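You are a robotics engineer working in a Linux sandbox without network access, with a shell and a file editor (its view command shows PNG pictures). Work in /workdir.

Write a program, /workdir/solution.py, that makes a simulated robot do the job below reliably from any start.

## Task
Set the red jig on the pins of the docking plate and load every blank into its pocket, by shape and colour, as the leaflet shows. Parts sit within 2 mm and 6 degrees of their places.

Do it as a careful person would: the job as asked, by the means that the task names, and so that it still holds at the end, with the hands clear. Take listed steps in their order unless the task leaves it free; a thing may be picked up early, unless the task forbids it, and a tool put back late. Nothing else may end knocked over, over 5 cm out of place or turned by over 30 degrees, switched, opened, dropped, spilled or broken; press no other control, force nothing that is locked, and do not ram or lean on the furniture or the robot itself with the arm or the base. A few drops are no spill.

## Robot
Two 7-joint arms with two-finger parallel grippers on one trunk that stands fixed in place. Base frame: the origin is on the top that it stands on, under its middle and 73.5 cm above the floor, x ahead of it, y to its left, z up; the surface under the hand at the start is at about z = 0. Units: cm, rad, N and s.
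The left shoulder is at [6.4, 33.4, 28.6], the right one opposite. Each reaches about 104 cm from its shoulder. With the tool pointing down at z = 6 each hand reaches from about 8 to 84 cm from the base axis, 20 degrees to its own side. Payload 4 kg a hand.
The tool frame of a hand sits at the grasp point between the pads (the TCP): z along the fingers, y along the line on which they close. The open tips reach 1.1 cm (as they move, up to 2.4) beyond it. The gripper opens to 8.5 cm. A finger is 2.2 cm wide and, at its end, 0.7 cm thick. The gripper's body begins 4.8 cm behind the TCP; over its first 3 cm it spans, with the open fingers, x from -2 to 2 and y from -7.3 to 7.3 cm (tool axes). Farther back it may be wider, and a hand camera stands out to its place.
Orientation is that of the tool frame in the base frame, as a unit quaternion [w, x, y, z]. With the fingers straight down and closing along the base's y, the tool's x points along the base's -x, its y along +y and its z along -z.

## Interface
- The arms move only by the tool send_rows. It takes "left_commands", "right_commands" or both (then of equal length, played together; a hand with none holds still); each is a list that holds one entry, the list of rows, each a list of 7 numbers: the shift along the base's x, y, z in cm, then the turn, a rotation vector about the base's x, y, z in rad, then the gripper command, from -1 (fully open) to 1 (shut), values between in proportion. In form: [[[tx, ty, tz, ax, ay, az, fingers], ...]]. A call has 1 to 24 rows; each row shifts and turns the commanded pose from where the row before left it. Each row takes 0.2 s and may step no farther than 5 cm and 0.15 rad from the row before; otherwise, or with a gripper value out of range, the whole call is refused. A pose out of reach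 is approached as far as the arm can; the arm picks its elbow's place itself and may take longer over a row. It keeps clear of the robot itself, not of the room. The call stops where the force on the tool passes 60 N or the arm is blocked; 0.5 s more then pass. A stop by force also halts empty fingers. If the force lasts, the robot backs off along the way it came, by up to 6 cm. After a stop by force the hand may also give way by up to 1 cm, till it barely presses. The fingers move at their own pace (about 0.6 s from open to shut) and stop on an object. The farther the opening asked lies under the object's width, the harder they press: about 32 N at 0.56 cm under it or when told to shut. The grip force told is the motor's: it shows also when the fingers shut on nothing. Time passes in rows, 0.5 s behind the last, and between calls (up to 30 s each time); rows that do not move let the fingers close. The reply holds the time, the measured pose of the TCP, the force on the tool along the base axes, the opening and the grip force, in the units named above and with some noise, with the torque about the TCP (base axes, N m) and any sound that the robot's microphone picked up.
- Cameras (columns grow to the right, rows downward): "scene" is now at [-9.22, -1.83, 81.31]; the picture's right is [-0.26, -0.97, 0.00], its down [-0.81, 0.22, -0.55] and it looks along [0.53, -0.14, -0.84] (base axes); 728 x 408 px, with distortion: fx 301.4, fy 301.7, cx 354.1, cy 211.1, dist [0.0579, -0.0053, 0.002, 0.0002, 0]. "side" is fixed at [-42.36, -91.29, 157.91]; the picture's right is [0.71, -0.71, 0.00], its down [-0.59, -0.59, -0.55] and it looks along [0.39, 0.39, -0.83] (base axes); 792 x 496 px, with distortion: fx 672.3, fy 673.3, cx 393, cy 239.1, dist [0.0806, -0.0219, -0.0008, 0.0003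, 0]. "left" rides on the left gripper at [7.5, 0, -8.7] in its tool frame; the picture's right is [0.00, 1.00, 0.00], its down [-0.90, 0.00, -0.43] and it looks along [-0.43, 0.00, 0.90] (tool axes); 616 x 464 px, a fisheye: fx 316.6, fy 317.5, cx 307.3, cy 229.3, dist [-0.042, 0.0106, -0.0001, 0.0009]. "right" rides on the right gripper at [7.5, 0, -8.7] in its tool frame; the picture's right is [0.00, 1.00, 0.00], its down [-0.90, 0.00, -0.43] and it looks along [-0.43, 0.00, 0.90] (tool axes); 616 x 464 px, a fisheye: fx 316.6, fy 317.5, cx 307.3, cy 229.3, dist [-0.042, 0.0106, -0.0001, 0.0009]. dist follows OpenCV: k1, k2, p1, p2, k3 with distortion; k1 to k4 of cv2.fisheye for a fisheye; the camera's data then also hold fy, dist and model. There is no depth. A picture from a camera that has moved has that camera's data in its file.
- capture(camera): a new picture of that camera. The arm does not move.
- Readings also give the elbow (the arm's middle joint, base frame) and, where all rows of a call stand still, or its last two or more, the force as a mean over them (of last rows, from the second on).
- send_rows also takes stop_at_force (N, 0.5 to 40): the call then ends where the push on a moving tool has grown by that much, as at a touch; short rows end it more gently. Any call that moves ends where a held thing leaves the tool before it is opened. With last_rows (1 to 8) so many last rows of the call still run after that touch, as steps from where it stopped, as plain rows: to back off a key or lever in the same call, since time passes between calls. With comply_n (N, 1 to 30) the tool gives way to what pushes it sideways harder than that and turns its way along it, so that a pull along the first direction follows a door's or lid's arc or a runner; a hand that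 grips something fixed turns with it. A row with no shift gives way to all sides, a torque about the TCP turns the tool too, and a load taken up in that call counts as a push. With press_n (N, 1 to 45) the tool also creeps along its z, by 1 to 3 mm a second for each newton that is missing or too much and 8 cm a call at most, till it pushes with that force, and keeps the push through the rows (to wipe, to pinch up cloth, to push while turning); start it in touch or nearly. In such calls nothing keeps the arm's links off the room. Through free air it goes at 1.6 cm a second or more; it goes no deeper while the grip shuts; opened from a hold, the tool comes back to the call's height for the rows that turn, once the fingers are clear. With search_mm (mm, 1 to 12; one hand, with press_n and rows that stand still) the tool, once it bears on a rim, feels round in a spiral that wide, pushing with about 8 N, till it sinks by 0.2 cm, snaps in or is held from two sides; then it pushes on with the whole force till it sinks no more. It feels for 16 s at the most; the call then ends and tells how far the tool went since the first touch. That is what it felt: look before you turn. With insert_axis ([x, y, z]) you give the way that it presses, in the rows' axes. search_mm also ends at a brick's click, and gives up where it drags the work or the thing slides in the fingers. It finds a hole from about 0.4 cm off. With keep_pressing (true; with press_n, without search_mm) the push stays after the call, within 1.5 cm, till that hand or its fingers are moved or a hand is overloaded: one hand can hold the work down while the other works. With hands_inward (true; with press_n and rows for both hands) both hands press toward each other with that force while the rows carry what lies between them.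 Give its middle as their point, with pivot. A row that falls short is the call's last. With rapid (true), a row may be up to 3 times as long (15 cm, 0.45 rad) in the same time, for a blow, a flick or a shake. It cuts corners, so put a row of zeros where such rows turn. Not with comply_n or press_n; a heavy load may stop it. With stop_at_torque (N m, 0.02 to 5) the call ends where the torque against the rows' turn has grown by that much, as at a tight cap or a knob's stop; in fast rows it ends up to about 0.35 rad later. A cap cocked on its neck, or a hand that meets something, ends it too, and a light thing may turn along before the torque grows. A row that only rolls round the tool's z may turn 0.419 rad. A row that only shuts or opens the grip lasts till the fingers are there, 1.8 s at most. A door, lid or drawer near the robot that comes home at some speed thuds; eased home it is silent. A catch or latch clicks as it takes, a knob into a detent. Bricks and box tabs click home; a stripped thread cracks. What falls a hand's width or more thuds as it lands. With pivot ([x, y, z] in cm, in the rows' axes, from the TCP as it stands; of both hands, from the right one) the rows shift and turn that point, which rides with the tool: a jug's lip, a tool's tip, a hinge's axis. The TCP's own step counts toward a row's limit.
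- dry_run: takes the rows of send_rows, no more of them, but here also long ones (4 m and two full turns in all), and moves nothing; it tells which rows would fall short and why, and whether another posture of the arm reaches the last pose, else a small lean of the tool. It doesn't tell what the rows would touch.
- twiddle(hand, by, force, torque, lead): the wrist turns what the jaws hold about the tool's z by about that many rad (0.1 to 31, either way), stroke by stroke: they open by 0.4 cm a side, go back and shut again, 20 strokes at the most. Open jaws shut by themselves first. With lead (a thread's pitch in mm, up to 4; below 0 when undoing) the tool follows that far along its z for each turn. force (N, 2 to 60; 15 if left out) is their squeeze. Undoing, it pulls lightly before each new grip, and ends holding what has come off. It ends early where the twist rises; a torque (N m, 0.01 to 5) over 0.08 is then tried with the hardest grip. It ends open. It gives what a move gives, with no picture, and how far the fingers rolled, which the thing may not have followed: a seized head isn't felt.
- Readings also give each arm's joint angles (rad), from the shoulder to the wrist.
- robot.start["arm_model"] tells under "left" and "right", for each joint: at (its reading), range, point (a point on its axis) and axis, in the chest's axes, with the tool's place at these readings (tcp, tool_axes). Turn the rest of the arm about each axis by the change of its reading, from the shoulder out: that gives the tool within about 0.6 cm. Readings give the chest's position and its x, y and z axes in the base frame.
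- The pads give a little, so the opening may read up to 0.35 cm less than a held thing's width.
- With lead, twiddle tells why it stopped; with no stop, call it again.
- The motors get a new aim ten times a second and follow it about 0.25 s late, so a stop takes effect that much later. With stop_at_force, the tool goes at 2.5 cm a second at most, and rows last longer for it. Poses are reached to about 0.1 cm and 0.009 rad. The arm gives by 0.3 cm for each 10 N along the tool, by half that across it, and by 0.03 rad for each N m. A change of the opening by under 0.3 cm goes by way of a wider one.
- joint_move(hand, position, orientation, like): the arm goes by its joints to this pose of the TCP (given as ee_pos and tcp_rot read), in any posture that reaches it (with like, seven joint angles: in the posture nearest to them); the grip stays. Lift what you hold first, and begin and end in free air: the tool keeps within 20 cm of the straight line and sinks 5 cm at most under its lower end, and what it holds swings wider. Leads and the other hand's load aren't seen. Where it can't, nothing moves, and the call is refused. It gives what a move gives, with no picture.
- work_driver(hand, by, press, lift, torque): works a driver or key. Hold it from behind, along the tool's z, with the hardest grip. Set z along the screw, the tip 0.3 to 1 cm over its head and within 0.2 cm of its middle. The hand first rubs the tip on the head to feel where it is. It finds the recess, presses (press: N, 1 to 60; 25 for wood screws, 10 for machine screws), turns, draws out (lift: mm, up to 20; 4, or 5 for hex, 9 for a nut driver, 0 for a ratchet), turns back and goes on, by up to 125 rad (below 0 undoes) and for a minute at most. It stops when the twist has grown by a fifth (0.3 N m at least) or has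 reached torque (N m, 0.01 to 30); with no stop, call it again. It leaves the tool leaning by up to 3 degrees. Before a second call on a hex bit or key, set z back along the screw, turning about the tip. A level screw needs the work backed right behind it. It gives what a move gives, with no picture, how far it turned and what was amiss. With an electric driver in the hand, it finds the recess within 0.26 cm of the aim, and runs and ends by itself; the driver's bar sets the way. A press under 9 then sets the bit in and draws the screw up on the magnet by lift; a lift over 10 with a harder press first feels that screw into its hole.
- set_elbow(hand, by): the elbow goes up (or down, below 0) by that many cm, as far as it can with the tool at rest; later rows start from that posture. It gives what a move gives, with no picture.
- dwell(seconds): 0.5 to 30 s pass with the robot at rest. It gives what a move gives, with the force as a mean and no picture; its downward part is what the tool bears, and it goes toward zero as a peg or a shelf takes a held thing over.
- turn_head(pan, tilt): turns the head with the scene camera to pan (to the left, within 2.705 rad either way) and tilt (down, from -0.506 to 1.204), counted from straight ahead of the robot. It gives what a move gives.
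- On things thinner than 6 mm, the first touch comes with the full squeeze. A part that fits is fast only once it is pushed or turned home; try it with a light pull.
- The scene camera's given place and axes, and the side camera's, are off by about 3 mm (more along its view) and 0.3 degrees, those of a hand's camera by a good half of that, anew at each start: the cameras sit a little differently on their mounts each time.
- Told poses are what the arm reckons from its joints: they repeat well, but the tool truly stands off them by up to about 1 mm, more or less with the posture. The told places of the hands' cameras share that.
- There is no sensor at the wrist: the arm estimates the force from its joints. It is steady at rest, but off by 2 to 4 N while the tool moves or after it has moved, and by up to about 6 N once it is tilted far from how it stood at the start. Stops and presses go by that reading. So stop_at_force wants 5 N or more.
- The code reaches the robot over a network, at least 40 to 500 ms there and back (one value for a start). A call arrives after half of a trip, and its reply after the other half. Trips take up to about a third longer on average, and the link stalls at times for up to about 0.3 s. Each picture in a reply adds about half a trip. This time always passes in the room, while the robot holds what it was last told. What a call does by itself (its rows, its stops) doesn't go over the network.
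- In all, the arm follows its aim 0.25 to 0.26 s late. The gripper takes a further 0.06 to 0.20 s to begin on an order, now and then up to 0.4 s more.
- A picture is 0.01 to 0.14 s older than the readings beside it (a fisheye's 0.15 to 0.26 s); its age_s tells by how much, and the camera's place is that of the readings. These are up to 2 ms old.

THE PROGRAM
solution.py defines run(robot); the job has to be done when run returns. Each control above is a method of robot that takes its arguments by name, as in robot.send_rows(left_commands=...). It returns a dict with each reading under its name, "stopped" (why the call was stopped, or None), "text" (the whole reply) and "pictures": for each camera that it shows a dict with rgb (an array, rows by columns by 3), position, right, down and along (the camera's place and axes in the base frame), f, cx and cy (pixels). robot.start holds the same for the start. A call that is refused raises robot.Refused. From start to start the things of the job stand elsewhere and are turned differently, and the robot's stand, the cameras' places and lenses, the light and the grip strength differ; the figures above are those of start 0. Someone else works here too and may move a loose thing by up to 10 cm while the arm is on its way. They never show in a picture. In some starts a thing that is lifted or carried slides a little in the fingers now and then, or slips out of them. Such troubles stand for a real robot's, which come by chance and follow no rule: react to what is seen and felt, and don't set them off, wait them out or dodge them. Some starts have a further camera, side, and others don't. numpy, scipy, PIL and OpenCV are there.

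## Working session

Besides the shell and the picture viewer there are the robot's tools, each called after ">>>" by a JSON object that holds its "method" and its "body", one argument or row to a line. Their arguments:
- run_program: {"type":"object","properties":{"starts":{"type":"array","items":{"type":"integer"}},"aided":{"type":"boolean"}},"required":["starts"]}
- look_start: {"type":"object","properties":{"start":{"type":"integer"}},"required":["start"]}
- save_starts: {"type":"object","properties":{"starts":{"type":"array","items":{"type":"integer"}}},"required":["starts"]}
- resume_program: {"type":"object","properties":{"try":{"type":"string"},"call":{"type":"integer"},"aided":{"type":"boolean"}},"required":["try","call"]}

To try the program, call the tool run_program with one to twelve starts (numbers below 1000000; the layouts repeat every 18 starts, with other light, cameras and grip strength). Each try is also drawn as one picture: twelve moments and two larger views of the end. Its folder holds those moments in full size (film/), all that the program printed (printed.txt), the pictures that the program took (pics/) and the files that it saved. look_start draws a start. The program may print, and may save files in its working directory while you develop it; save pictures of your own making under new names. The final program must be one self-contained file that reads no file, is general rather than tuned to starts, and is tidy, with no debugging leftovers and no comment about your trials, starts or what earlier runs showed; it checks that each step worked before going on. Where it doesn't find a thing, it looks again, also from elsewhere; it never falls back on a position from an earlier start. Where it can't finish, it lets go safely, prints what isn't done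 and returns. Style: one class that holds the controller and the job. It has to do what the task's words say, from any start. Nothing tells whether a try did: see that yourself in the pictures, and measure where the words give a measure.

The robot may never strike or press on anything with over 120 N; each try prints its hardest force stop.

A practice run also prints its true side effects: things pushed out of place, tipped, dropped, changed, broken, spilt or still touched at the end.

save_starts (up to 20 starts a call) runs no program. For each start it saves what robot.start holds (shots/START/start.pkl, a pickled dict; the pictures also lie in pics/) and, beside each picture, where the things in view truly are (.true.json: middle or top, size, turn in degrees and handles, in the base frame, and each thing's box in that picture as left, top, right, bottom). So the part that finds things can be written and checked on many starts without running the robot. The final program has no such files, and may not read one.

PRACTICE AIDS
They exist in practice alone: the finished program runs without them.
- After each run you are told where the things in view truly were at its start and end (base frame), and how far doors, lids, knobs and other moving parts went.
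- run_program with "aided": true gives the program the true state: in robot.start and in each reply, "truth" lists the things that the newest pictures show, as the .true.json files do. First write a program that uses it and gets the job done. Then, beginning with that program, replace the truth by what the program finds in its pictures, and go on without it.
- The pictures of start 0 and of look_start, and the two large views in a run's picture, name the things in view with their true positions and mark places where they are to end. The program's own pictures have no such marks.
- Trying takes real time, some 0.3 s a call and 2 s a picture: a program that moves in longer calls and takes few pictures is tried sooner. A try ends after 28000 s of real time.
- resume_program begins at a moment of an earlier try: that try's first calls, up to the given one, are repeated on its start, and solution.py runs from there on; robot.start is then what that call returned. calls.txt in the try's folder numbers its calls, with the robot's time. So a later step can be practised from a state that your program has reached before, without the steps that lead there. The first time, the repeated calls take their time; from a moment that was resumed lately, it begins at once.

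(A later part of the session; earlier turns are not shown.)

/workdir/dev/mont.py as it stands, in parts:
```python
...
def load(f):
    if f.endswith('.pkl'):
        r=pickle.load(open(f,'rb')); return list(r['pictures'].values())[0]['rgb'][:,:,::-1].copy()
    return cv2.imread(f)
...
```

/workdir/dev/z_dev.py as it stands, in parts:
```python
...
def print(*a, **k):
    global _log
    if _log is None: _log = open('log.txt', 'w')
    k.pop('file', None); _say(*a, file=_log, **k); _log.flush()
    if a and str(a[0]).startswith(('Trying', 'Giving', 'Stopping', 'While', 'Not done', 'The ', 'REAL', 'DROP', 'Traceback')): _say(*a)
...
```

>>> {"method": "run_program", "body": {
  "starts": [4,6,7,8,10,11],
  "aided": true
}}

```text
start 4: the program ran to its end; ended at 674 s after 356 calls; force stops 0; side effects: none; picture: runs/012_start4/film.png
truly, at the start (base frame, cm): red jig middle [29.7, 41.4, 1.7], turned 73.0 degrees; white name blank middle [46.8, -33.0, 0.7], turned 96.0 degrees; white name blank middle [13.2, 6.1, 0.7], turned -55.0 degrees; white name blank middle [36.0, -5.4, 0.7], turned -46.0 degrees; white name blank middle [27.6, -17.7, 0.7], turned -45.0 degrees; blue hexagon blank middle [50.8, -10.3, 0.7], turned 73.0 degrees; yellow hexagon blank middle [36.9, -29.9, 0.7], turned 169.0 degrees; yellow hexagon blank middle [23.2, -4.9, 0.7], turned -177.0 degrees; blue hexagon blank middle [49.2, -22.3, 0.7], turned 13.0 degrees; gold round blank middle [30.4, -12.4, 0.7], turned -88.0 degrees; black round blank middle [13.9, -8.9, 0.7], turned 115.0 degrees; gold round blank middle [14.9, -2.2, 0.7], turned 124.0 degrees; black round blank middle [36.3, -23.4, 0.7], turned 165.0 degrees; beech shield blank middle [40.2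, -16.9, 0.7], turned -146.0 degrees; beech shield blank middle [18.5, -30.4, 0.7], turned 18.0 degrees; beech shield blank middle [50.1, -1.2, 0.7], turned 55.0 degrees
truly, at the end (base frame, cm): red jig middle [36.0, 11.0, 2.5], turned -90.0 degrees; white name blank middle [44.3, 13.9, 1.9], turned -90.0 degrees; white name blank middle [44.3, 19.7, 1.9], turned -90.0 degrees; white name blank middle [44.2, 2.3, 1.9], turned 90.0 degrees; white name blank middle [44.3, 8.1, 1.9], turned 90.0 degrees; blue hexagon blank middle [39.6, 2.3, 1.9], turned 150.0 degrees; yellow hexagon blank middle [39.6, 13.9, 1.9], turned -151.0 degrees; yellow hexagon blank middle [39.7, 8.1, 1.9], turned 90.0 degrees; blue hexagon blank middle [39.7, 19.7, 1.9], turned 90.0 degrees; gold round blank middle [32.5, 8.1, 1.9], turned 12.0 degrees; black round blank middle [32.5, 2.3, 1.9], turned 84.0 degrees; gold round blank middle [32.4, 19.7, 1.9], turned 123.0 degrees; black round blank middle [32.5, 13.9, 1.9], turned -135.0 degrees; beech shield blank middle [27.9, 19.8, 1.9], turned 89.0 degrees; beech shield blank middle [27.8, 8.0, 1.9], turned -90.0 degrees; beech shield blank middle [27.9, 13.8, 1.9], turned -90.0 degrees
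DROP jig 11 24
Trying again: the jig piece slipped out of the fingers.
Trying again: the grip on the blue piece missed.
DROP gold 5 11
Trying again: the gold piece slipped out of the fingers.
DROP beech 14 24
Trying again: the beech piece slipped out of the fingers.
DROP beech 2 18
Trying again: the beech piece slipped out of the fingers.
DROP beech 11 16
Trying again: the beech piece slipped out of the fingers.
The jig is docked and loaded.
REAL 931 s, calls 356, cpu 45, mem 200 MB

start 6: the program ran to its end; ended at 441 s after 255 calls; force stops 0; side effects: none; picture: runs/012_start6/film.png
truly, at the start (base frame, cm): red jig middle [37.9, 37.3, 1.7], turned 77.0 degrees; white name blank middle [47.4, -38.2, 0.7], turned 46.0 degrees; white name blank middle [20.1, -7.2, 0.7], turned 164.0 degrees; white name blank middle [34.3, -21.9, 0.7], turned 79.0 degrees; white name blank middle [34.7, -28.6, 0.7], turned -87.0 degrees; blue hexagon blank middle [44.3, -10.4, 0.7], turned 35.0 degrees; yellow hexagon blank middle [37.2, -34.2, 0.7], turned 145.0 degrees; yellow hexagon blank middle [32.2, -9.8, 0.7], turned -74.0 degrees; blue hexagon blank middle [45.4, -28.7, 0.7], turned -5.0 degrees; gold round blank middle [27.2, -28.2, 0.7], turned -30.0 degrees; black round blank middle [5.5, -19.3, 0.7], turned -108.0 degrees; gold round blank middle [18.5, 0.1, 0.7], turned -133.0 degrees; black round blank middle [29.1, -33.3, 0.7], turned 9.0 degrees; beech shield blank middle [41.4, -22.7, 0.7], turned -123.0 degrees; beech shield blank middle [23.0, -40.9, 0.7], turned -20.0 degrees; beech shield blank middle [28.8, -18.7, 0.7], turned 132.0 degrees
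truly, at the end (base frame, cm): red jig middle [36.0, 6.0, 2.5], turned -90.0 degrees; white name blank middle [44.2, 8.8, 1.9], turned -90.0 degrees; white name blank middle [44.2, -2.7, 1.9], turned 90.0 degrees; white name blank middle [44.2, 3.1, 1.9], turned 90.0 degrees; white name blank middle [44.2, 14.6, 1.9], turned -90.0 degrees; blue hexagon blank middle [39.6, 14.6, 1.9], turned 91.0 degrees; yellow hexagon blank middle [39.6, 8.8, 1.9], turned -151.0 degrees; yellow hexagon blank middle [39.6, 3.0, 1.9], turned -29.0 degrees; blue hexagon blank middle [39.6, -2.7, 1.9], turned -30.0 degrees; gold round blank middle [32.4, 3.1, 1.9], turned -30.0 degrees; black round blank middle [32.4, -2.7, 1.9], turned 162.0 degrees; gold round blank middle [32.4, 14.7, 1.9], turned -133.0 degrees; black round blank middle [32.4, 8.8, 1.9], turned 40.0 degrees; beech shield blank middle [27.8, 8.8, 1.9], turned -90.0 degrees; beech shield blank middle [27.8, 3.0, 1.9], turned -90.0 degrees; beech shield blank middle [27.8, 14.8, 1.9], turned 90.0 degrees
Trying again: the grip on the yellow piece missed.
The jig is docked and loaded.
REAL 625 s, calls 255, cpu 22, mem 184 MB

start 7: the program ran to its end; ended at 901 s after 534 calls; force stops 0; side effects: none; picture: runs/012_start7/film.png
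truly, at the start (base frame, cm): red jig middle [38.6, 50.5, 1.7], turned -127.0 degrees; white name blank middle [50.0, -27.3, 0.7], turned -174.0 degrees; white name blank middle [21.2, -1.9, 0.7], turned -88.0 degrees; white name blank middle [59.3, -16.7, 0.7], turned -1.0 degrees; white name blank middle [46.6, -18.4, 0.7], turned 0.0 degrees; blue hexagon blank middle [51.5, -9.9, 0.7], turned -21.0 degrees; yellow hexagon blank middle [39.0, -40.6, 0.7], turned -91.0 degrees; yellow hexagon blank middle [12.0, -8.2, 0.7], turned 111.0 degrees; blue hexagon blank middle [51.3, -37.3, 0.7], turned 60.0 degrees; gold round blank middle [19.4, -7.7, 0.7], turned -169.0 degrees; black round blank middle [21.2, -29.3, 0.7], turned -167.0 degrees; gold round blank middle [33.3, -9.6, 0.7], turned -44.0 degrees; black round blank middle [32.1, -30.7, 0.7], turned 42.0 degrees; beech shield blank middle [28.1, -25.3, 0.7], turned -85.0 degrees; beech shield blank middle [32.1, -38.1, 0.7], turned -11.0 degrees; beech shield blank middle [35.0, -16.3, 0.7], turned 90.0 degrees
truly, at the end (base frame, cm): red jig middle [36.0, 6.0, 2.5], turned -90.0 degrees; white name blank middle [44.2, 14.7, 1.9], turned -90.0 degrees; white name blank middle [44.2, 3.1, 1.9], turned 89.0 degrees; white name blank middle [44.2, -2.7, 1.9], turned 90.0 degrees; white name blank middle [44.2, 8.9, 1.9], turned -90.0 degrees; blue hexagon blank middle [39.6, -2.7, 1.9], turned -30.0 degrees; yellow hexagon blank middle [39.6, 8.9, 1.9], turned 30.0 degrees; yellow hexagon blank middle [39.6, 3.1, 1.9], turned 30.0 degrees; blue hexagon blank middle [39.5, 14.7, 1.9], turned 90.0 degrees; gold round blank middle [32.3, 14.7, 1.9], turned -169.0 degrees; black round blank middle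 [32.4, -2.7, 1.9], turned -142.0 degrees; gold round blank middle [32.3, 3.1, 1.9], turned 46.0 degrees; black round blank middle [32.4, 8.9, 1.9], turned 42.0 degrees; beech shield blank middle [27.8, 8.9, 1.9], turned -90.0 degrees; beech shield blank middle [27.8, 3.0, 1.9], turned -90.0 degrees; beech shield blank middle [27.8, 14.8, 1.9], turned 90.0 degrees
DROP jig 19 24
Trying again: the jig piece slipped out of the fingers.
DROP jig 8 14
Trying again: the jig piece slipped out of the fingers.
DROP jig 4 9
Trying again: the jig piece slipped out of the fingers.
DROP yellow 15 23
Trying again: the yellow piece slipped out of the fingers.
DROP yellow 12 24
Trying again: the yellow piece slipped out of the fingers.
DROP yellow 16 21
Trying again: the yellow piece slipped out of the fingers.
Giving this up for now: no yellow piece that a hand can take was found.
DROP black 9 14
Trying again: the black piece slipped out of the fingers.
The jig is docked and loaded.
REAL 1137 s, calls 534, cpu 71, mem 228 MB

start 8: the program ran to its end; ended at 1451 s after 896 calls; force stops 0; side effects: none; picture: runs/012_start8/film.png
truly, at the start (base frame, cm): red jig middle [40.1, 47.0, 1.7], turned -88.0 degrees; white name blank middle [34.5, -25.1, 0.7], turned -45.0 degrees; white name blank middle [28.2, -13.8, 0.7], turned 42.0 degrees; white name blank middle [50.7, -16.5, 0.7], turned 120.0 degrees; white name blank middle [45.5, -26.7, 0.7], turned -8.0 degrees; blue hexagon blank middle [51.1, 3.4, 0.7], turned 23.0 degrees; yellow hexagon blank middle [37.4, -33.9, 0.7], turned -135.0 degrees; yellow hexagon blank middle [21.5, -20.9, 0.7], turned 36.0 degrees; blue hexagon blank middle [44.4, -20.6, 0.7], turned -112.0 degrees; gold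 round blank middle [28.7, -20.4, 0.7], turned -71.0 degrees; black round blank middle [14.9, -14.0, 0.7], turned 88.0 degrees; gold round blank middle [27.3, -8.0, 0.7], turned -87.0 degrees; black round blank middle [34.5, -17.2, 0.7], turned 168.0 degrees; beech shield blank middle [34.0, -7.8, 0.7], turned 20.0 degrees; beech shield blank middle [14.7, -37.4, 0.7], turned -92.0 degrees; beech shield blank middle [40.8, -9.4, 0.7], turned -67.0 degrees
truly, at the end (base frame, cm): red jig middle [36.0, 11.0, 2.5], turned -90.0 degrees; white name blank middle [44.3, 19.7, 1.9], turned -90.0 degrees; white name blank middle [39.6, -6.3, 1.3], turned -13.0 degrees; white name blank middle [44.2, 8.1, 1.9], turned 90.0 degrees; white name blank middle [44.2, 13.8, 1.9], turned -90.0 degrees; blue hexagon blank middle [39.6, 2.3, 1.9], turned 29.0 degrees; yellow hexagon blank middle [39.6, 13.8, 1.9], turned -30.0 degrees; yellow hexagon blank middle [39.6, 8.1, 1.9], turned 150.0 degrees; blue hexagon blank middle [39.6, 19.7, 1.9], turned -90.0 degrees; gold round blank middle [32.4, 8.0, 1.9], turned -98.0 degrees; black round blank middle [32.4, 2.3, 1.9], turned 28.0 degrees; gold round blank middle [32.4, 19.6, 1.9], turned -87.0 degrees; black round blank middle [32.4, 13.9, 1.9], turned -125.0 degrees; beech shield blank middle [27.8, 19.7, 1.9], turned 90.0 degrees; beech shield blank middle [27.9, 8.0, 1.9], turned -89.0 degrees; beech shield blank middle [27.8, 13.8, 1.9], turned -90.0 degrees
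DROP jig 19 24
Trying again: the jig piece slipped out of the fingers.
DROP white 10 23
Trying again: the white piece slipped out of the fingers.
Giving this up for now: no white piece that a hand can take was found.
Trying again: the black piece slipped out of the fingers.
DROP gold 5 14
Trying again: the gold piece slipped out of the fingers.
DROP beech 5 16
Trying again: the beech piece slipped out of the fingers.
Trying again: the grip on the beech piece missed.
Trying again: the grip on the beech piece missed.
DROP beech 7 18
Trying again: the beech piece slipped out of the fingers.
Giving this up for now: no white piece that a hand can take was found.
Giving this up for now: no white piece that a hand can take was found.
Not done: pocket 4 lacks its white blank.
REAL 1952 s, calls 896, cpu 161, mem 234 MB

start 10: the program ran to its end; ended at 1675 s after 2327 calls; force stops 0; side effects: none; picture: runs/012_start10/film.png
truly, at the start (base frame, cm): red jig middle [36.8, 45.4, 1.7], turned -55.0 degrees; white name blank middle [52.0, -30.0, 0.7], turned -176.0 degrees; white name blank middle [25.6, -15.4, 0.7], turned 153.0 degrees; white name blank middle [48.3, -19.9, 0.7], turned -35.0 degrees; white name blank middle [38.9, -33.1, 0.7], turned -89.0 degrees; blue hexagon blank middle [48.2, -11.7, 0.7], turned 68.0 degrees; yellow hexagon blank middle [31.7, -40.2, 0.7], turned -1.0 degrees; yellow hexagon blank middle [14.1, -17.3, 0.7], turned 141.0 degrees; blue hexagon blank middle [44.7, -31.2, 0.7], turned 164.0 degrees; gold round blank middle [26.7, -21.1, 0.7], turned -178.0 degrees; black round blank middle [21.6, -31.4, 0.7], turned -106.0 degrees; gold round blank middle [33.8, -10.4, 0.7], turned 72.0 degrees; black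 round blank middle [31.5, -30.8, 0.7], turned -60.0 degrees; beech shield blank middle [37.6, -18.8, 0.7], turned -140.0 degrees; beech shield blank middle [16.0, -36.4, 0.7], turned -135.0 degrees; beech shield blank middle [42.9, -9.9, 0.7], turned -9.0 degrees
truly, at the end (base frame, cm): red jig middle [36.0, 6.0, 2.5], turned -90.0 degrees; white name blank middle [52.0, -30.0, 0.7], turned -176.0 degrees; white name blank middle [25.6, -15.4, 0.7], turned 153.0 degrees; white name blank middle [48.3, -19.9, 0.7], turned -35.0 degrees; white name blank middle [38.9, -33.1, 0.7], turned -89.0 degrees; blue hexagon blank middle [48.2, -11.7, 0.7], turned 68.0 degrees; yellow hexagon blank middle [31.7, -40.2, 0.7], turned -1.0 degrees; yellow hexagon blank middle [14.1, -17.3, 0.7], turned 141.0 degrees; blue hexagon blank middle [44.7, -31.2, 0.7], turned 164.0 degrees; gold round blank middle [26.7, -21.1, 0.7], turned -178.0 degrees; black round blank middle [21.6, -31.4, 0.7], turned -106.0 degrees; gold round blank middle [33.8, -10.4, 0.7], turned 72.0 degrees; black round blank middle [31.5, -30.8, 0.7], turned -60.0 degrees; beech shield blank middle [37.6, -18.8, 0.7], turned -140.0 degrees; beech shield blank middle [16.0, -36.4, 0.7], turned -135.0 degrees; beech shield blank middle [42.9, -9.9, 0.7], turned -9.0 degrees
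ight hand can't get a view of [36.  6.  2.].
Trying again: the right hand can't get a view of [36.  6.  2.].
Trying again: the right hand can't get a view of [36.  6.  2.].
Trying again: the right hand can't get a view of [36.  6.  2.].
Trying again: the right hand can't get a view of [36.  6.  2.].
Trying again: the right hand can't get a view of [36.  6.  2.].
Trying again: the right hand can't get a view of [36.  6.  2.].
Trying again: the right hand can't get a view of [36.  6.  2.].
Trying again: the right hand can't get a view of [36.  6.  2.].
Trying again: the right hand can't get a view of [36.  6.  2.].
Trying again: the right hand can't get a view of [36.  6.  2.].
Trying again: the right hand can't get a view of [36.  6.  2.].
Trying again: the right hand can't get a view of [36.  6.  2.].
Trying again: the right hand can't get a view of [36.  6.  2.].
Trying again: the right hand can't get a view of [36.  6.  2.].
Trying again: the right hand can't get a view of [36.  6.  2.].
Trying again: the right hand can't get a view of [36.  6.  2.].
Trying again: the right hand can't get a view of [36.  6.  2.].
Trying again: the right hand can't get a view of [36.  6.  2.].
Trying again: the right hand can't get a view of [36.  6.  2.].
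Trying again: the right hand can't get a view of [36.  6.  2.].
Trying again: the right hand can't get a view of [36.  6.  2.].
Trying again: the right hand can't get a view of [36.  6.  2.].
Trying again: the right hand can't get a view of [36.  6.  2.].
Trying again: the right hand can't get a view of [36.  6.  2.].
Trying again: the right hand can't get a view of [36.  6.  2.].
Trying again: the right hand can't get a view of [36.  6.  2.].
Trying again: the right hand can't get a view of [36.  6.  2.].
Trying again: the right hand can't get a view of [36.  6.  2.].
Trying again: the right hand can't get a view of [36.  6.  2.].
Stopping: the right hand can't get a view of [36.  6.  2.].
Not done: pocket 1 lacks its white blank; pocket 2 lacks its white blank; pocket 3 lacks its white blank; pocket 4 lacks its white blank; pocket 5 lacks its blue blank; pocket 6 lacks its yellow blank; pocket 7 lacks its yellow blank; pocket 8 lacks its blue blank; pocket 9 lacks its gold blank; pocket 10 lacks its black blank; pocket 11 lacks its gold blank; pocket 12 lacks its black blank; pocket 13 lacks its beech blank; pocket 14 lacks its beech blank; pocket 15 lacks its beech blank.
REAL 2873 s, calls 2327, cpu 131, mem 234 MB

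start 11: the program ran to its end; ended at 222 s after 136 calls; force stops 0; side effects: jig tray is still touched; picture: runs/012_start11/film.png
truly, at the start (base frame, cm): red jig middle [32.1, 46.6, 1.7], turned 94.0 degrees; white name blank middle [26.1, -27.9, 0.7], turned 46.0 degrees; white name blank middle [29.3, -8.3, 0.7], turned -145.0 degrees; white name blank middle [53.0, -15.7, 0.7], turned 157.0 degrees; white name blank middle [42.5, -20.5, 0.7], turned -107.0 degrees; blue hexagon blank middle [41.3, -6.6, 0.7], turned -93.0 degrees; yellow hexagon blank middle [27.5, -38.6, 0.7], turned 116.0 degrees; yellow hexagon blank middle [23.7, -13.8, 0.7], turned -98.0 degrees; blue hexagon blank middle [34.7, -28.1, 0.7], turned -19.0 degrees; gold round blank middle [29.7, -17.5, 0.7], turned 159.0 degrees; black round blank middle [6.3, -16.8, 0.7], turned 84.0 degrees; gold round blank middle [14.6, 3.6, 0.7], turned 118.0 degrees; black round blank middle [15.4, -23.2, 0.7], turned 97.0 degrees; beech shield blank middle [43.2, -14.7, 0.7], turned -78.0 degrees; beech shield blank middle [19.3, -40.3, 0.7], turned -147.0 degrees; beech shield blank middle [35.4, -9.0, 0.7], turned -24.0 degrees
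truly, at the end (base frame, cm): red jig middle [45.7, 53.7, 26.9], turned -36.0 degrees; white name blank middle [26.1, -27.9, 0.7], turned 46.0 degrees; white name blank middle [29.3, -8.3, 0.7], turned -145.0 degrees; white name blank middle [53.0, -15.7, 0.7], turned 157.0 degrees; white name blank middle [42.5, -20.5, 0.7], turned -107.0 degrees; blue hexagon blank middle [41.3, -6.6, 0.7], turned -93.0 degrees; yellow hexagon blank middle [27.5, -38.6, 0.7], turned 116.0 degrees; yellow hexagon blank middle [23.7, -13.8, 0.7], turned -98.0 degrees; blue hexagon blank middle [34.7, -28.1, 0.7], turned -19.0 degrees; gold round blank middle [29.7, -17.5, 0.7], turned 159.0 degrees; black round blank middle [6.3, -16.8, 0.7], turned 84.0 degrees; gold round blank middle [14.6, 3.6, 0.7], turned 118.0 degrees; black round blank middle [15.4, -23.2, 0.7], turned 97.0 degrees; beech shield blank middle [43.2, -14.7, 0.7], turned -78.0 degrees; beech shield blank middle [19.3, -40.3, 0.7], turned -147.0 degrees; beech shield blank middle [35.4, -9.0, 0.7], turned -24.0 degrees
DROP jig 19 24
Trying again: the jig piece slipped out of the fingers.
Trying again: the jig is nowhere in sight.
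Trying again: the jig is nowhere in sight.
Trying again: the jig is nowhere in sight.
Trying again: the jig is nowhere in sight.
Trying again: the jig is nowhere in sight.
Trying again: the jig is nowhere in sight.
Trying again: the jig is nowhere in sight.
Not done: the jig isn't on its pins; pocket 1 lacks its white blank; pocket 2 lacks its white blank; pocket 3 lacks its white blank; pocket 4 lacks its white blank; pocket 5 lacks its blue blank; pocket 6 lacks its yellow blank; pocket 7 lacks its yellow blank; pocket 8 lacks its blue blank; pocket 9 lacks its gold blank; pocket 10 lacks its black blank; pocket 11 lacks its gold blank; pocket 12 lacks its black blank; pocket 13 lacks its beech blank; pocket 14 lacks its beech blank; pocket 15 lacks its beech blank.
REAL 338 s, calls 136, cpu 28, mem 150 MB
```

```bash
cd /workdir && f=runs/012_start10/log.txt; n=$(grep -n -m1 "Trying" $f | cut -d: -f1); sed -n "$((n-45)),$((n+6))p" $f | cut -c1-260
```

```text
  [14] t32/30 travel/follow/move/send  l 17 [37.38  46.213 13.07   1.729  0.004 -0.002] w 8.53 F [0.8, -0.3, -0.8] q [-0.5  0.3 -0.1  2.1  0.1  0.8  1.7]  
  [15] capture left use/calibrate/look_round/look_at/capture
CALIB left [ 0.0618  0.1409  0.394  -0.0032  0.0031  0.0013] [36.812 45.318  1.     5.321  0.     0.   ] TRUE-est [-0.01  0.08  0.  ] yaw 0.1 tilt 0
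  [17] t37/36 travel/follow/move/send  l 14 [36.382  6.393 15.79   0.607 -0.001  0.004] w 8.53 F [0.3, 0.0, -0.4] q [ 0.3  0.4 -0.6  1.8  0.3  1.   1.5]  
  [18] capture left _run_code/measure_plate/look_round/look_at/capture
  [20] t44/45 travel/follow/move/send  l 24 [36.346  6.444 15.77  -2.761  0.002 -0.002] w 8.53 F [-0.5, 0.8, -0.3] q [ 0.8  0.4  0.1  1.8 -0.   0.9 -1. ]  
  [21] t47/48 travel/follow/move/send  l 7 [36.401  6.439 15.77  -2.071  0.002 -0.004] w 8.53 F [-0.3, -0.5, -0.1] q [ 0.9  0.4  0.3  1.9 -0.1  0.9 -1.7]  
  [22] capture left _run_code/measure_plate/look_round/look_at/capture
PLATE [35.981  5.967  0.8   -1.566  0.     0.   ] [54.99  4.32  0.   -1.55  0.    0.  ]
PLAN ('jig', 'left', 0.2, 1.8, array([36.81, 45.32,  1.48, -0.96,  0.  ,  0.  ]), array([35.98,  5.97,  2.28, -1.57,  0.  ,  0.  ]), 'TRUE-est [-0.01  0.08  0.  ] yaw 0.1 tilt 0')
  [24] t52/55 take/follow/move/send  l 14 [36.788 45.366 12.45  -0.963 -0.002 -0.001] w 4.16 F [0.3, 0.0, -0.2] q [ 0.2  0.3  0.7  2.1 -0.3  0.8 -1.5]  
  [25] capture left _run_code/bring/take/observe/capture
PLAN ('jig', 'left', -2.3, 1.8, array([36.82, 45.32,  1.48, -0.96,  0.  , -0.  ]), array([35.98,  5.97,  2.28, -1.57,  0.  ,  0.  ]), 'TRUE-est [-0.02  0.08 -0.  ] yaw 0.1 tilt 0')
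  [27] t60/66 take/grip/move/send  l 24 [36.756 45.342  1.44  -0.963 -0.001  0.002] w 4.16 F [0.7, 0.2, -0.7] q [-0.1  0.6  0.4  2.2 -0.6  0.4 -1.2]  
  [28] t62/69 take/grip/set_fingers/send  l 2 [36.78  45.34   1.47  -0.963  0.     0.   ] w 1.76 F [0.8, 0.4, -0.1] q [-0.1  0.6  0.4  2.2 -0.6  0.4 -1.2]  
  [29] t67/77 grip/follow/move/send  l 24 [35.927  7.917  4.39  -1.537 -0.001 -0.001] w 1.76 F [-0.2, -0.4, -6.8] q [ 1.   0.6  0.5  2.  -0.4  0.6 -1.9]  
  [30] t69/81 grip/follow/move/send  l 3 [35.97   5.897  4.46  -1.564 -0.    -0.006] w 1.76 F [0.3, -0.3, -6.7] q [ 1.   0.6  0.4  2.  -0.4  0.6 -1.9]  
  [31] capture left _run_code/bring/put/aim/capture
AIM jig [-0.023  0.023  0.486 -0.005 -0.002  0.001] TRUE-est [0.05 0.03 0.03] yaw -0.7 tilt 0
  [32] t73/88 put/lower/move/send  l 11 [35.97   6.027  2.3   -1.574 -0.     0.003] w 1.76 F [0.0, 0.2, -6.2] q [ 1.   0.6  0.4  2.  -0.5  0.6 -1.9] stopped in row 11 (left hand): the force on the tool changed by as much as was asked; the commanded pose now li
LOWER 0.01 [-0.03  0.04]
  [33] t75/91 put/release/set_fingers/send  l 2 [35.98   6.017  2.32  -1.574 -0.     0.003] w 2.51 F [-0.2, 0.2, -1.3] q [ 1.   0.6  0.4  2.  -0.5  0.6 -1.9]  
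  [34] t78/93 put/release/move/send  l 9 [36.04   6.057  8.68  -1.574 -0.     0.003] w 2.51 F [0.9, -0.1, -0.1] q [ 1.1  0.5  0.5  1.9 -0.4  0.8 -2. ]  
  [35] capture left _run_module_as_main/_run_code/bring/check_placed/capture
PLAN None
  [37] t84/102 travel/follow/move/send  l 16 [45.98  48.067 28.01  -1.574 -0.     0.003] w 2.51 F [0.0, -1.0, -0.8] q [ 0.2  0.3  0.8  1.5 -0.2  1.4 -1. ]  
  [38] t87/105 survey/use/park/unwind joint_move l 0 [45.97  48.023 27.99  -1.574 -0.     0.006] w 2.51 F [0.6, -0.5, -0.6] q [-0.4  0.3 -0.   1.5  0.   1.3 -1.2]  
  [39] t88/107 look_round/look_at/travel/raise_elbow set_elbow r 0 [ 46.025 -47.969  27.95    0.389  -0.     -0.002] w 8.53 F [-0.3, -1.2, -0.5] q [-1.1  0.9 -1.7  1.5  0.9  1.7  3.1]  
  [40] dry right hand would fall short: row 2, 3, 4 (row 2: joint 6, 7 at its end (1 is at the shoulder); short by 9.6 cm and 0.96 rad; another posture of the ar
  [41] dry right hand would fall short: row 2, 3, 4 (row 2: joint 6, 7 at its end (1 is at the shoulder); short by 10.1 cm and 1.012 rad; another posture of the 
  [42] dry right hand would fall short: row 2, 3, 4 (row 2: joint 6, 7 at its end (1 is at the shoulder); short by 9.1 cm and 0.838 rad; another posture of the a
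  [43] dry right hand would fall short: row 2, 3, 4 (row 2: joint 6, 7 at its end (1 is at the shoulder); short by 9.6 cm and 0.908 rad; another posture of the a
  [44] dry right hand would fall short: row 2, 3, 4 (row 2: joint 6, 7 at its end (1 is at the shoulder); short by 10.0 cm and 1.082 rad; another posture of the 
  [45] dry right hand would fall short: row 2, 3, 4 (row 2: joint 6, 7 at its end (1 is at the shoulder); short by 10.4 cm and 1.117 rad; another posture of the 
  [46] dry right hand would fall short: row 2, 3, 4, 5 (row 2: joint 6, 7 at its end (1 is at the shoulder); short by 8.6 cm and 0.75 rad; another posture of the
  [47] dry right hand would fall short: row 2, 3, 4, 5 (row 2: joint 6, 7 at its end (1 is at the shoulder); short by 9.1 cm and 0.785 rad; another posture of th
  [48] dry right hand would fall short: row 2, 3, 4 (row 2: joint 6, 7 at its end (1 is at the shoulder); short by 9.5 cm and 0.977 rad; another posture of the a
  [49] dry right hand would fall short: row 2, 3, 4 (row 2: joint 6, 7 at its end (1 is at the shoulder); short by 10.1 cm and 1.03 rad; another posture of the a
  [50] dry right hand would fall short: row 2, 3, 4, 5 (row 2: joint 6, 7 at its end (1 is at the shoulder); short by 7.7 cm and 0.611 rad; another posture of th
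  [51] dry right hand would fall short: row 2, 3, 4, 5 (row 2: joint 6, 7 at its end (1 is at the shoulder); short by 8.4 cm and 0.663 rad; another posture of th
  [52] dry right hand would fall short: row 2, 3, 4, 5 (row 2: joint 6, 7 at its end (1 is at the shoulder); short by 5.9 cm and 0.681 rad; another posture of th
  [53] dry right hand would fall short: row 2, 3, 4 (row 2: joint 6, 7 at its end (1 is at the shoulder); short by 10.7 cm and 1.222 rad; another posture of the 
  [54] dry right hand would fall short: row 2, 3, 4 (row 2: joint 6, 7 at its end (1 is at the shoulder); short by 8.9 cm and 0.855 rad; another posture of the a
  [55] dry right hand would fall short: row 2, 3, 4 (row 2: joint 6, 7 at its end (1 is at the shoulder); short by 9.6 cm and 0.925 rad; another posture of the a
   hook error calibrate KeyError('right')
Trying again: the right hand can't get a view of [36.  6.  2.].
PLAN None
  [56] t97/127 look_round/look_at/travel/raise_elbow set_elbow r 0 [ 46.025 -47.969  27.95    0.389  -0.     -0.002] w 8.53 F [-0.5, -1.1, 0.2] q [-1.1  0.9 -1.7  1.5  0.9  1.7  3.1]  
  [57] dry right hand would fall short: row 2, 3, 4 (row 2: joint 6, 7 at its end (1 is at the shoulder); short by 9.6 cm and 0.96 rad; another posture of the ar
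  [58] dry right hand would fall short: row 2, 3, 4 (row 2: joint 6, 7 at its end (1 is at the shoulder); short by 10.1 cm and 1.012 rad; another posture of the 
  [59] dry right hand would fall short: row 2, 3, 4 (row 2: joint 6, 7 at its end (1 is at the shoulder); short by 9.1 cm and 0.838 rad; another posture of the a
  [60] dry right hand would fall short: row 2, 3, 4 (row 2: joint 6, 7 at its end (1 is at the shoulder); short by 9.6 cm and 0.908 rad; another posture of the a
```

```bash
cd /workdir && f=runs/012_start11/log.txt; n=$(grep -n -m1 "DROP" $f | cut -d: -f1); sed -n "$((n-4)),$((n+16))p" $f | cut -c1-240
```

```text
  [26] capture left _run_code/bring/take/observe/capture
PLAN ('jig', 'left', -1.2, 1.8, array([32.22, 46.67,  1.49, -1.5 , -0.  ,  0.  ]), array([31.11, 11.13,  2.28,  1.57,  0.  ,  0.  ]), 'TRUE-est [-0.12 -0.07 -0.01] yaw -0.3 tilt 0')
  [28] t64/71 take/grip/move/send  l 24 [32.12  46.734  1.49  -1.499  0.004  0.001] w 4.16 F [-0.3, 1.2, 0.5] q [-0.3  0.5  0.2  2.4 -0.4  0.3 -0.7]  
  [29] t66/73 take/grip/set_fingers/send  l 2 [32.116 46.727  1.52  -1.497  0.003  0.003] w 1.76 F [0.1, 1.1, 1.0] q [-0.3  0.5  0.2  2.4 -0.4  0.3 -0.7]  
DROP jig 19 24
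  [31] t72/81 grip/follow/move/send  l 1 [31.358 21.533  4.47   2.509  0.001  0.004] w 3.84 F [1.0, 1.3, -1.4] q [ 0.3  0.4 -0.2  2.4  0.2  0.4 -0. ]  
Trying again: the jig piece slipped out of the fingers.
  [32] t74/83 find_astray/rise/move/send  l 8 [31.278 21.593 12.43   2.509  0.001  0.004] w 1.84 F [-0.4, 1.8, -5.3] q [ 0.1  0.2 -0.3  2.3  0.1  0.7  0.1]  
  [34] t76/86 travel/follow/move/send  l 6 [33.298 23.17  16.283  2.509  0.002 -0.168] w 1.84 F [-0.7, 0.1, -6.5] q [ 0.1  0.3 -0.3  2.   0.1  1.   0.1]  
  [35] capture left _run_code/bring/find_astray/look_at/capture
  [37] t82/99 travel/follow/move/send  l 13 [46.001 53.168 28.02   2.509 -0.004 -0.008] w 1.84 F [0.5, -0.4, -6.6] q [-0.5  0.3 -0.   1.4  0.   1.4  1.1]  
  [38] capture scene _run_code/bring/find_astray/refind_jig/scene
  [39] t84/104 bring/find_astray/refind_jig/find_jig turn_head l 0 [46.001 53.138 28.01   2.509 -0.004 -0.008] w 1.84 F [0.8, 0.5, -5.6] q [-0.5  0.3 -0.   1.4  0.   1.4  1.1]  
  [40] capture scene bring/find_astray/refind_jig/find_jig/scene
  [41] t87/107 bring/find_astray/refind_jig/find_jig turn_head l 0 [46.001 53.138 28.     2.509 -0.004 -0.008] w 1.84 F [0.7, 0.6, -4.8] q [-0.5  0.3 -0.   1.4  0.   1.4  1.1]  
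  [42] capture scene bring/find_astray/refind_jig/find_jig/scene
  [43] t89/111 bring/find_astray/refind_jig/find_jig turn_head l 0 [46.001 53.138 28.01   2.509 -0.004 -0.008] w 1.84 F [0.9, -0.1, -4.2] q [-0.5  0.3 -0.   1.4  0.   1.4  1.1]  
  [44] capture scene bring/find_astray/refind_jig/find_jig/scene
  [45] t91/116 bring/find_astray/refind_jig/find_jig turn_head l 0 [46.001 53.138 28.     2.509 -0.004 -0.008] w 1.84 F [0.4, -0.3, -5.9] q [-0.5  0.3 -0.   1.4  0.   1.4  1.1]  
  [46] capture scene bring/find_astray/refind_jig/find_jig/scene
ASTRAY [] [31.4  24.53  2.5  -0.63  0.    0.  ]
```

```bash
cd /workdir && head -14 runs/012_start10/log.txt | cut -c1-240; python - <<'E'
import pickle,glob,numpy as np
for s in sorted(int(p.split('/')[1]) for p in glob.glob('shots/*/start.pkl')):
    st=pickle.load(open(f'shots/{s}/start.pkl','rb'))
    if s<18 or s>=100 and s<118: print(s,s%18,*[f"{h[0]} {np.round(st[h+'_ee_pos'])} q {np.round(st[h+'_joint angles'],1)}" for h in ('left','right')])
E
```

```text
FIXTURES [36.39  6.39  0.8  -1.57  0.    0.  ] [55.39  4.7   0.   -1.55  0.    0.  ]
  [1] t3/3 use/park/travel/raise_elbow set_elbow r 0 [ 47.115 -34.07   28.66    0.002  -0.     -0.002] w 8.53 F [-0.4, 0.1, -0.1] q [-0.5  0.3 -0.7  1.5  0.2  1.4  3. ]  
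  [3] t7/5 travel/follow/move/send  r 8 [ 46.019 -47.978  27.95    0.389  -0.001  -0.004] w 8.53 F [-0.2, 0.1, -0.1] q [-1.1  0.9 -1.7  1.5  0.9  1.7  3.1]  
  [4] t8/7 _run_code/use/park/unwind joint_move r 0 [ 46.026 -47.984  27.96    0.389  -0.002  -0.002] w 8.53 F [-0.2, 0.3, -0.1] q [-1.1  0.9 -1.7  1.5  0.9  1.7  3.1]  
  [5] t9/8 _run_code/use/park/unwind joint_move r 0 [ 46.025 -47.979  27.95    0.389  -0.     -0.002] w 8.53 F [-0.1, 0.3, 0.0] q [-1.1  0.9 -1.7  1.5  0.9  1.7  3.1]  
  [7] t15/13 travel/follow/move/send  l 24 [45.37  26.31  22.82   2.802  0.     0.   ] w 8.53 F [0.3, -0.3, -0.8] q [ 0.3  0.3  0.2  1.7 -0.1  1.1  0.2]  
  [8] t20/17 travel/follow/move/send  l 21 [37.324 46.028 17.12  -0.951 -0.003  0.001] w 8.53 F [0.8, -0.1, -0.3] q [ 0.2  0.3  0.8  2.  -0.2  0.9 -1.5]  
  [9] capture left use/calibrate/look_round/look_at/capture
  [11] t26/23 travel/follow/move/send  l 17 [37.314 46.224  9.01  -2.745 -0.002 -0.002] w 8.53 F [0.5, -0.4, 1.0] q [-0.2  0.4  0.3  2.1 -0.2  0.6  0.2]  
  [12] capture left use/calibrate/look_round/look_at/capture
  [14] t32/30 travel/follow/move/send  l 17 [37.38  46.213 13.07   1.729  0.004 -0.002] w 8.53 F [0.8, -0.3, -0.8] q [-0.5  0.3 -0.1  2.1  0.1  0.8  1.7]  
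  [15] capture left use/calibrate/look_round/look_at/capture
CALIB left [ 0.0618  0.1409  0.394  -0.0032  0.0031  0.0013] [36.812 45.318  1.     5.321  0.     0.   ] TRUE-est [-0.01  0.08  0.  ] yaw 0.1 tilt 0
  [17] t37/36 travel/follow/move/send  l 14 [36.382  6.393 15.79   0.607 -0.001  0.004] w 8.53 F [0.3, 0.0, -0.4] q [ 0.3  0.4 -0.6  1.8  0.3  1.   1.5]  
0 0 l [38. -1. 24.] q [ 0.8  0.4 -0.1  1.5  0.   1.2  2.3] r [ 42. -64.  25.] q [-0.6  0.4  0.2  1.5 -0.1  1.2 -2.4]
1 1 l [54.  2. 33.] q [ 0.5  0.7 -0.3  0.8  0.2  1.6  2.5] r [ 54. -48.  26.] q [ 0.2  0.6  0.9  1.4 -0.4  1.4 -2.5]
2 2 l [54.  1. 29.] q [ 0.5  0.7 -0.3  0.9  0.2  1.5  2.5] r [ 48. -38.  34.] q [ 0.6  0.4  1.1  1.4 -0.3  1.5 -2.7]
3 3 l [54.  8. 34.] q [ 0.3  0.6 -0.4  1.   0.2  1.6  2.5] r [ 46. -48.  30.] q [ 0.3  0.4  0.9  1.5 -0.3  1.4 -2.5]
4 4 l [44. 12. 29.] q [ 0.1  0.4 -0.6  1.5  0.2  1.3  2.4] r [ 43. -18.  31.] q [-0.2  0.3 -0.8  1.6  0.2  1.3  2.5]
5 5 l [54.  9. 25.] q [ 0.2  0.6 -0.5  1.2  0.3  1.4  2.5] r [ 36. -29.  34.] q [ 2.  -0.6  1.2  1.8  0.5  1.6  2.3]
6 6 l [60.  1. 24.] q [ 0.4  0.8 -0.3  0.8  0.2  1.5  2.5] r [ 49. -59.  29.] q [-0.2  0.5  0.5  1.3 -0.2  1.4 -2.4]
7 7 l [44. 13. 30.] q [ 0.1  0.4 -0.5  1.5  0.2  1.3  2.5] r [ 46. -28.  24.] q [-0.5  0.5 -1.   1.7  0.4  1.2  2.6]
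8 8 l [45.  8. 34.] q [ 0.3  0.4 -0.4  1.3  0.1  1.5  2.5] r [ 51. -33.  26.] q [-0.7  0.6 -1.1  1.5  0.6  1.4  2.6]
9 9 l [54. -4. 31.] q [ 0.6  0.8 -0.1  0.7  0.1  1.7  2.5] r [  6. -80.  26.] q [-1.3  0.4  0.3  1.5 -0.1  1.3 -1.4]
10 10 l [54.  4. 31.] q [ 0.4  0.7 -0.4  0.9  0.2  1.6  2.5] r [ 47. -34.  31.] q [-0.8  0.6 -1.4  1.5  0.6  1.5  2.6]
11 11 l [54.  8. 29.] q [ 0.2  0.6 -0.5  1.1  0.3  1.5  2.5] r [ 47. -28.  34.] q [-0.7  0.5 -1.4  1.4  0.5  1.6  2.5]
12 12 l [54.  8. 29.] q [ 0.3  0.6 -0.4  1.1  0.3  1.5  2.5] r [ 45. -31.  30.] q [-0.8  0.7 -1.6  1.6  0.7  1.5  2.4]
13 13 l [54. -0. 34.] q [ 0.6  0.7 -0.1  0.7  0.1  1.7  2.5] r [ 51. -51.  27.] q [ 0.1  0.5  0.7  1.4 -0.3  1.3 -2.5]
14 14 l [54.  4. 28.] q [ 0.2  0.7 -0.7  1.   0.4  1.5  2.3] r [ 46. -37.  25.] q [ 0.8  0.6  1.4  1.7 -0.6  1.3 -2.4]
15 15 l [54. -5. 34.] q [ 0.6  0.8 -0.1  0.5  0.1  1.8  2.4] r [ 44. -58.  30.] q [-0.3  0.4  0.4  1.5 -0.2  1.4 -2.4]
16 16 l [45.  8. 35.] q [ 0.4  0.4 -0.3  1.3  0.1  1.5  2.5] r [ 55. -44.  25.] q [ 0.3  0.6  0.9  1.4 -0.5  1.4 -2.5]
17 17 l [54.  4. 34.] q [ 0.4  0.7 -0.4  0.8  0.2  1.7  2.5] r [ 36. -29.  34.] q [ 2.  -0.6  1.2  1.8  0.5  1.6  2.3]
100 10 l [54.  7. 31.] q [ 0.3  0.6 -0.5  1.   0.3  1.5  2.5] r [ 45. -41.  30.] q [ 0.6  0.3  1.   1.7 -0.3  1.3 -2.6]
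101 11 l [44. 12. 30.] q [ 0.1  0.4 -0.6  1.5  0.2  1.3  2.4] r [ 56. -38.  24.] q [ 0.4  0.6  0.9  1.4 -0.5  1.4 -2.6]
102 12 l [45. 10. 24.] q [ 0.2  0.4 -0.5  1.6  0.2  1.2  2.4] r [ 52. -34.  25.] q [-0.7  0.7 -1.2  1.5  0.7  1.4  2.6]
103 13 l [54. -0. 28.] q [ 0.5  0.7 -0.3  0.9  0.2  1.5  2.4] r [ 49. -44.  32.] q [ 0.5  0.5  1.1  1.4 -0.4  1.5 -2.5]
104 14 l [45.  9. 30.] q [ 0.2  0.4 -0.5  1.4  0.2  1.4  2.4] r [ 46. -36.  30.] q [ 0.8  0.4  1.2  1.6 -0.4  1.4 -2.6]
105 15 l [37. -6. 26.] q [ 1.   0.5  0.1  1.4 -0.1  1.3  2.3] r [ 38. -44.  33.] q [ 1.   0.3  1.7  1.7 -0.3  1.4 -2.4]
106 16 l [44. 13. 28.] q [ 0.1  0.4 -0.5  1.6  0.2  1.3  2.5] r [ 51. -38.  32.] q [ 0.6  0.5  1.2  1.4 -0.5  1.5 -2.6]
107 17 l [54.  9. 34.] q [ 0.2  0.6 -0.5  1.   0.3  1.6  2.5] r [ 39. -37.  33.] q [ 1.9 -0.7  1.3  1.7  0.6  1.6  2.5]
108 0 l [38. -3. 27.] q [ 0.8  0.4 -0.   1.4  0.   1.3  2.3] r [ 39. -49.  33.] q [ 0.1  0.2  0.6  1.6 -0.1  1.4 -2.6]
109 1 l [37.  7. 34.] q [ 0.4  0.2 -0.3  1.5  0.1  1.4  2.4] r [ 44. -31.  30.] q [-0.9  0.7 -1.6  1.6  0.7  1.5  2.4]
110 2 l [54.  5. 32.] q [ 0.4  0.6 -0.4  0.9  0.2  1.6  2.5] r [ 45. -31.  32.] q [-0.8  0.6 -1.6  1.6  0.6  1.6  2.4]
111 3 l [38.  0. 28.] q [ 0.8  0.4 -0.1  1.5  0.   1.3  2.3] r [ 37. -27.  33.] q [ 2.1 -0.6  1.3  1.8  0.5  1.6  2.3]
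112 4 l [43. 16. 32.] q [ 0.1  0.3 -0.5  1.5  0.1  1.4  2.6] r [ 48. -25.  30.] q [-0.5  0.5 -1.   1.5  0.4  1.4  2.6]
113 5 l [46.  5. 26.] q [ 0.3  0.5 -0.4  1.4  0.2  1.3  2.4] r [ 47. -27.  26.] q [-0.6  0.6 -1.3  1.6  0.6  1.4  2.4]
114 6 l [54.  0. 30.] q [ 0.5  0.7 -0.3  0.9  0.2  1.6  2.4] r [ 54. -45.  29.] q [ 0.3  0.6  0.9  1.4 -0.4  1.4 -2.5]
115 7 l [46.  6. 24.] q [ 0.3  0.5 -0.4  1.5  0.2  1.2  2.4] r [ 43. -33.  30.] q [ 2.1 -0.7  1.4  1.7  0.7  1.5  2.4]
116 8 l [45. 11. 32.] q [ 0.2  0.4 -0.4  1.4  0.1  1.4  2.5] r [ 45. -31.  27.] q [-0.8  0.7 -1.6  1.7  0.7  1.5  2.3]
117 9 l [38. -2. 35.] q [ 0.8  0.4 -0.   1.2  0.   1.5  2.3] r [  6. -80.  27.] q [-1.4  0.4  0.3  1.5 -0.1  1.3 -1.5]
```

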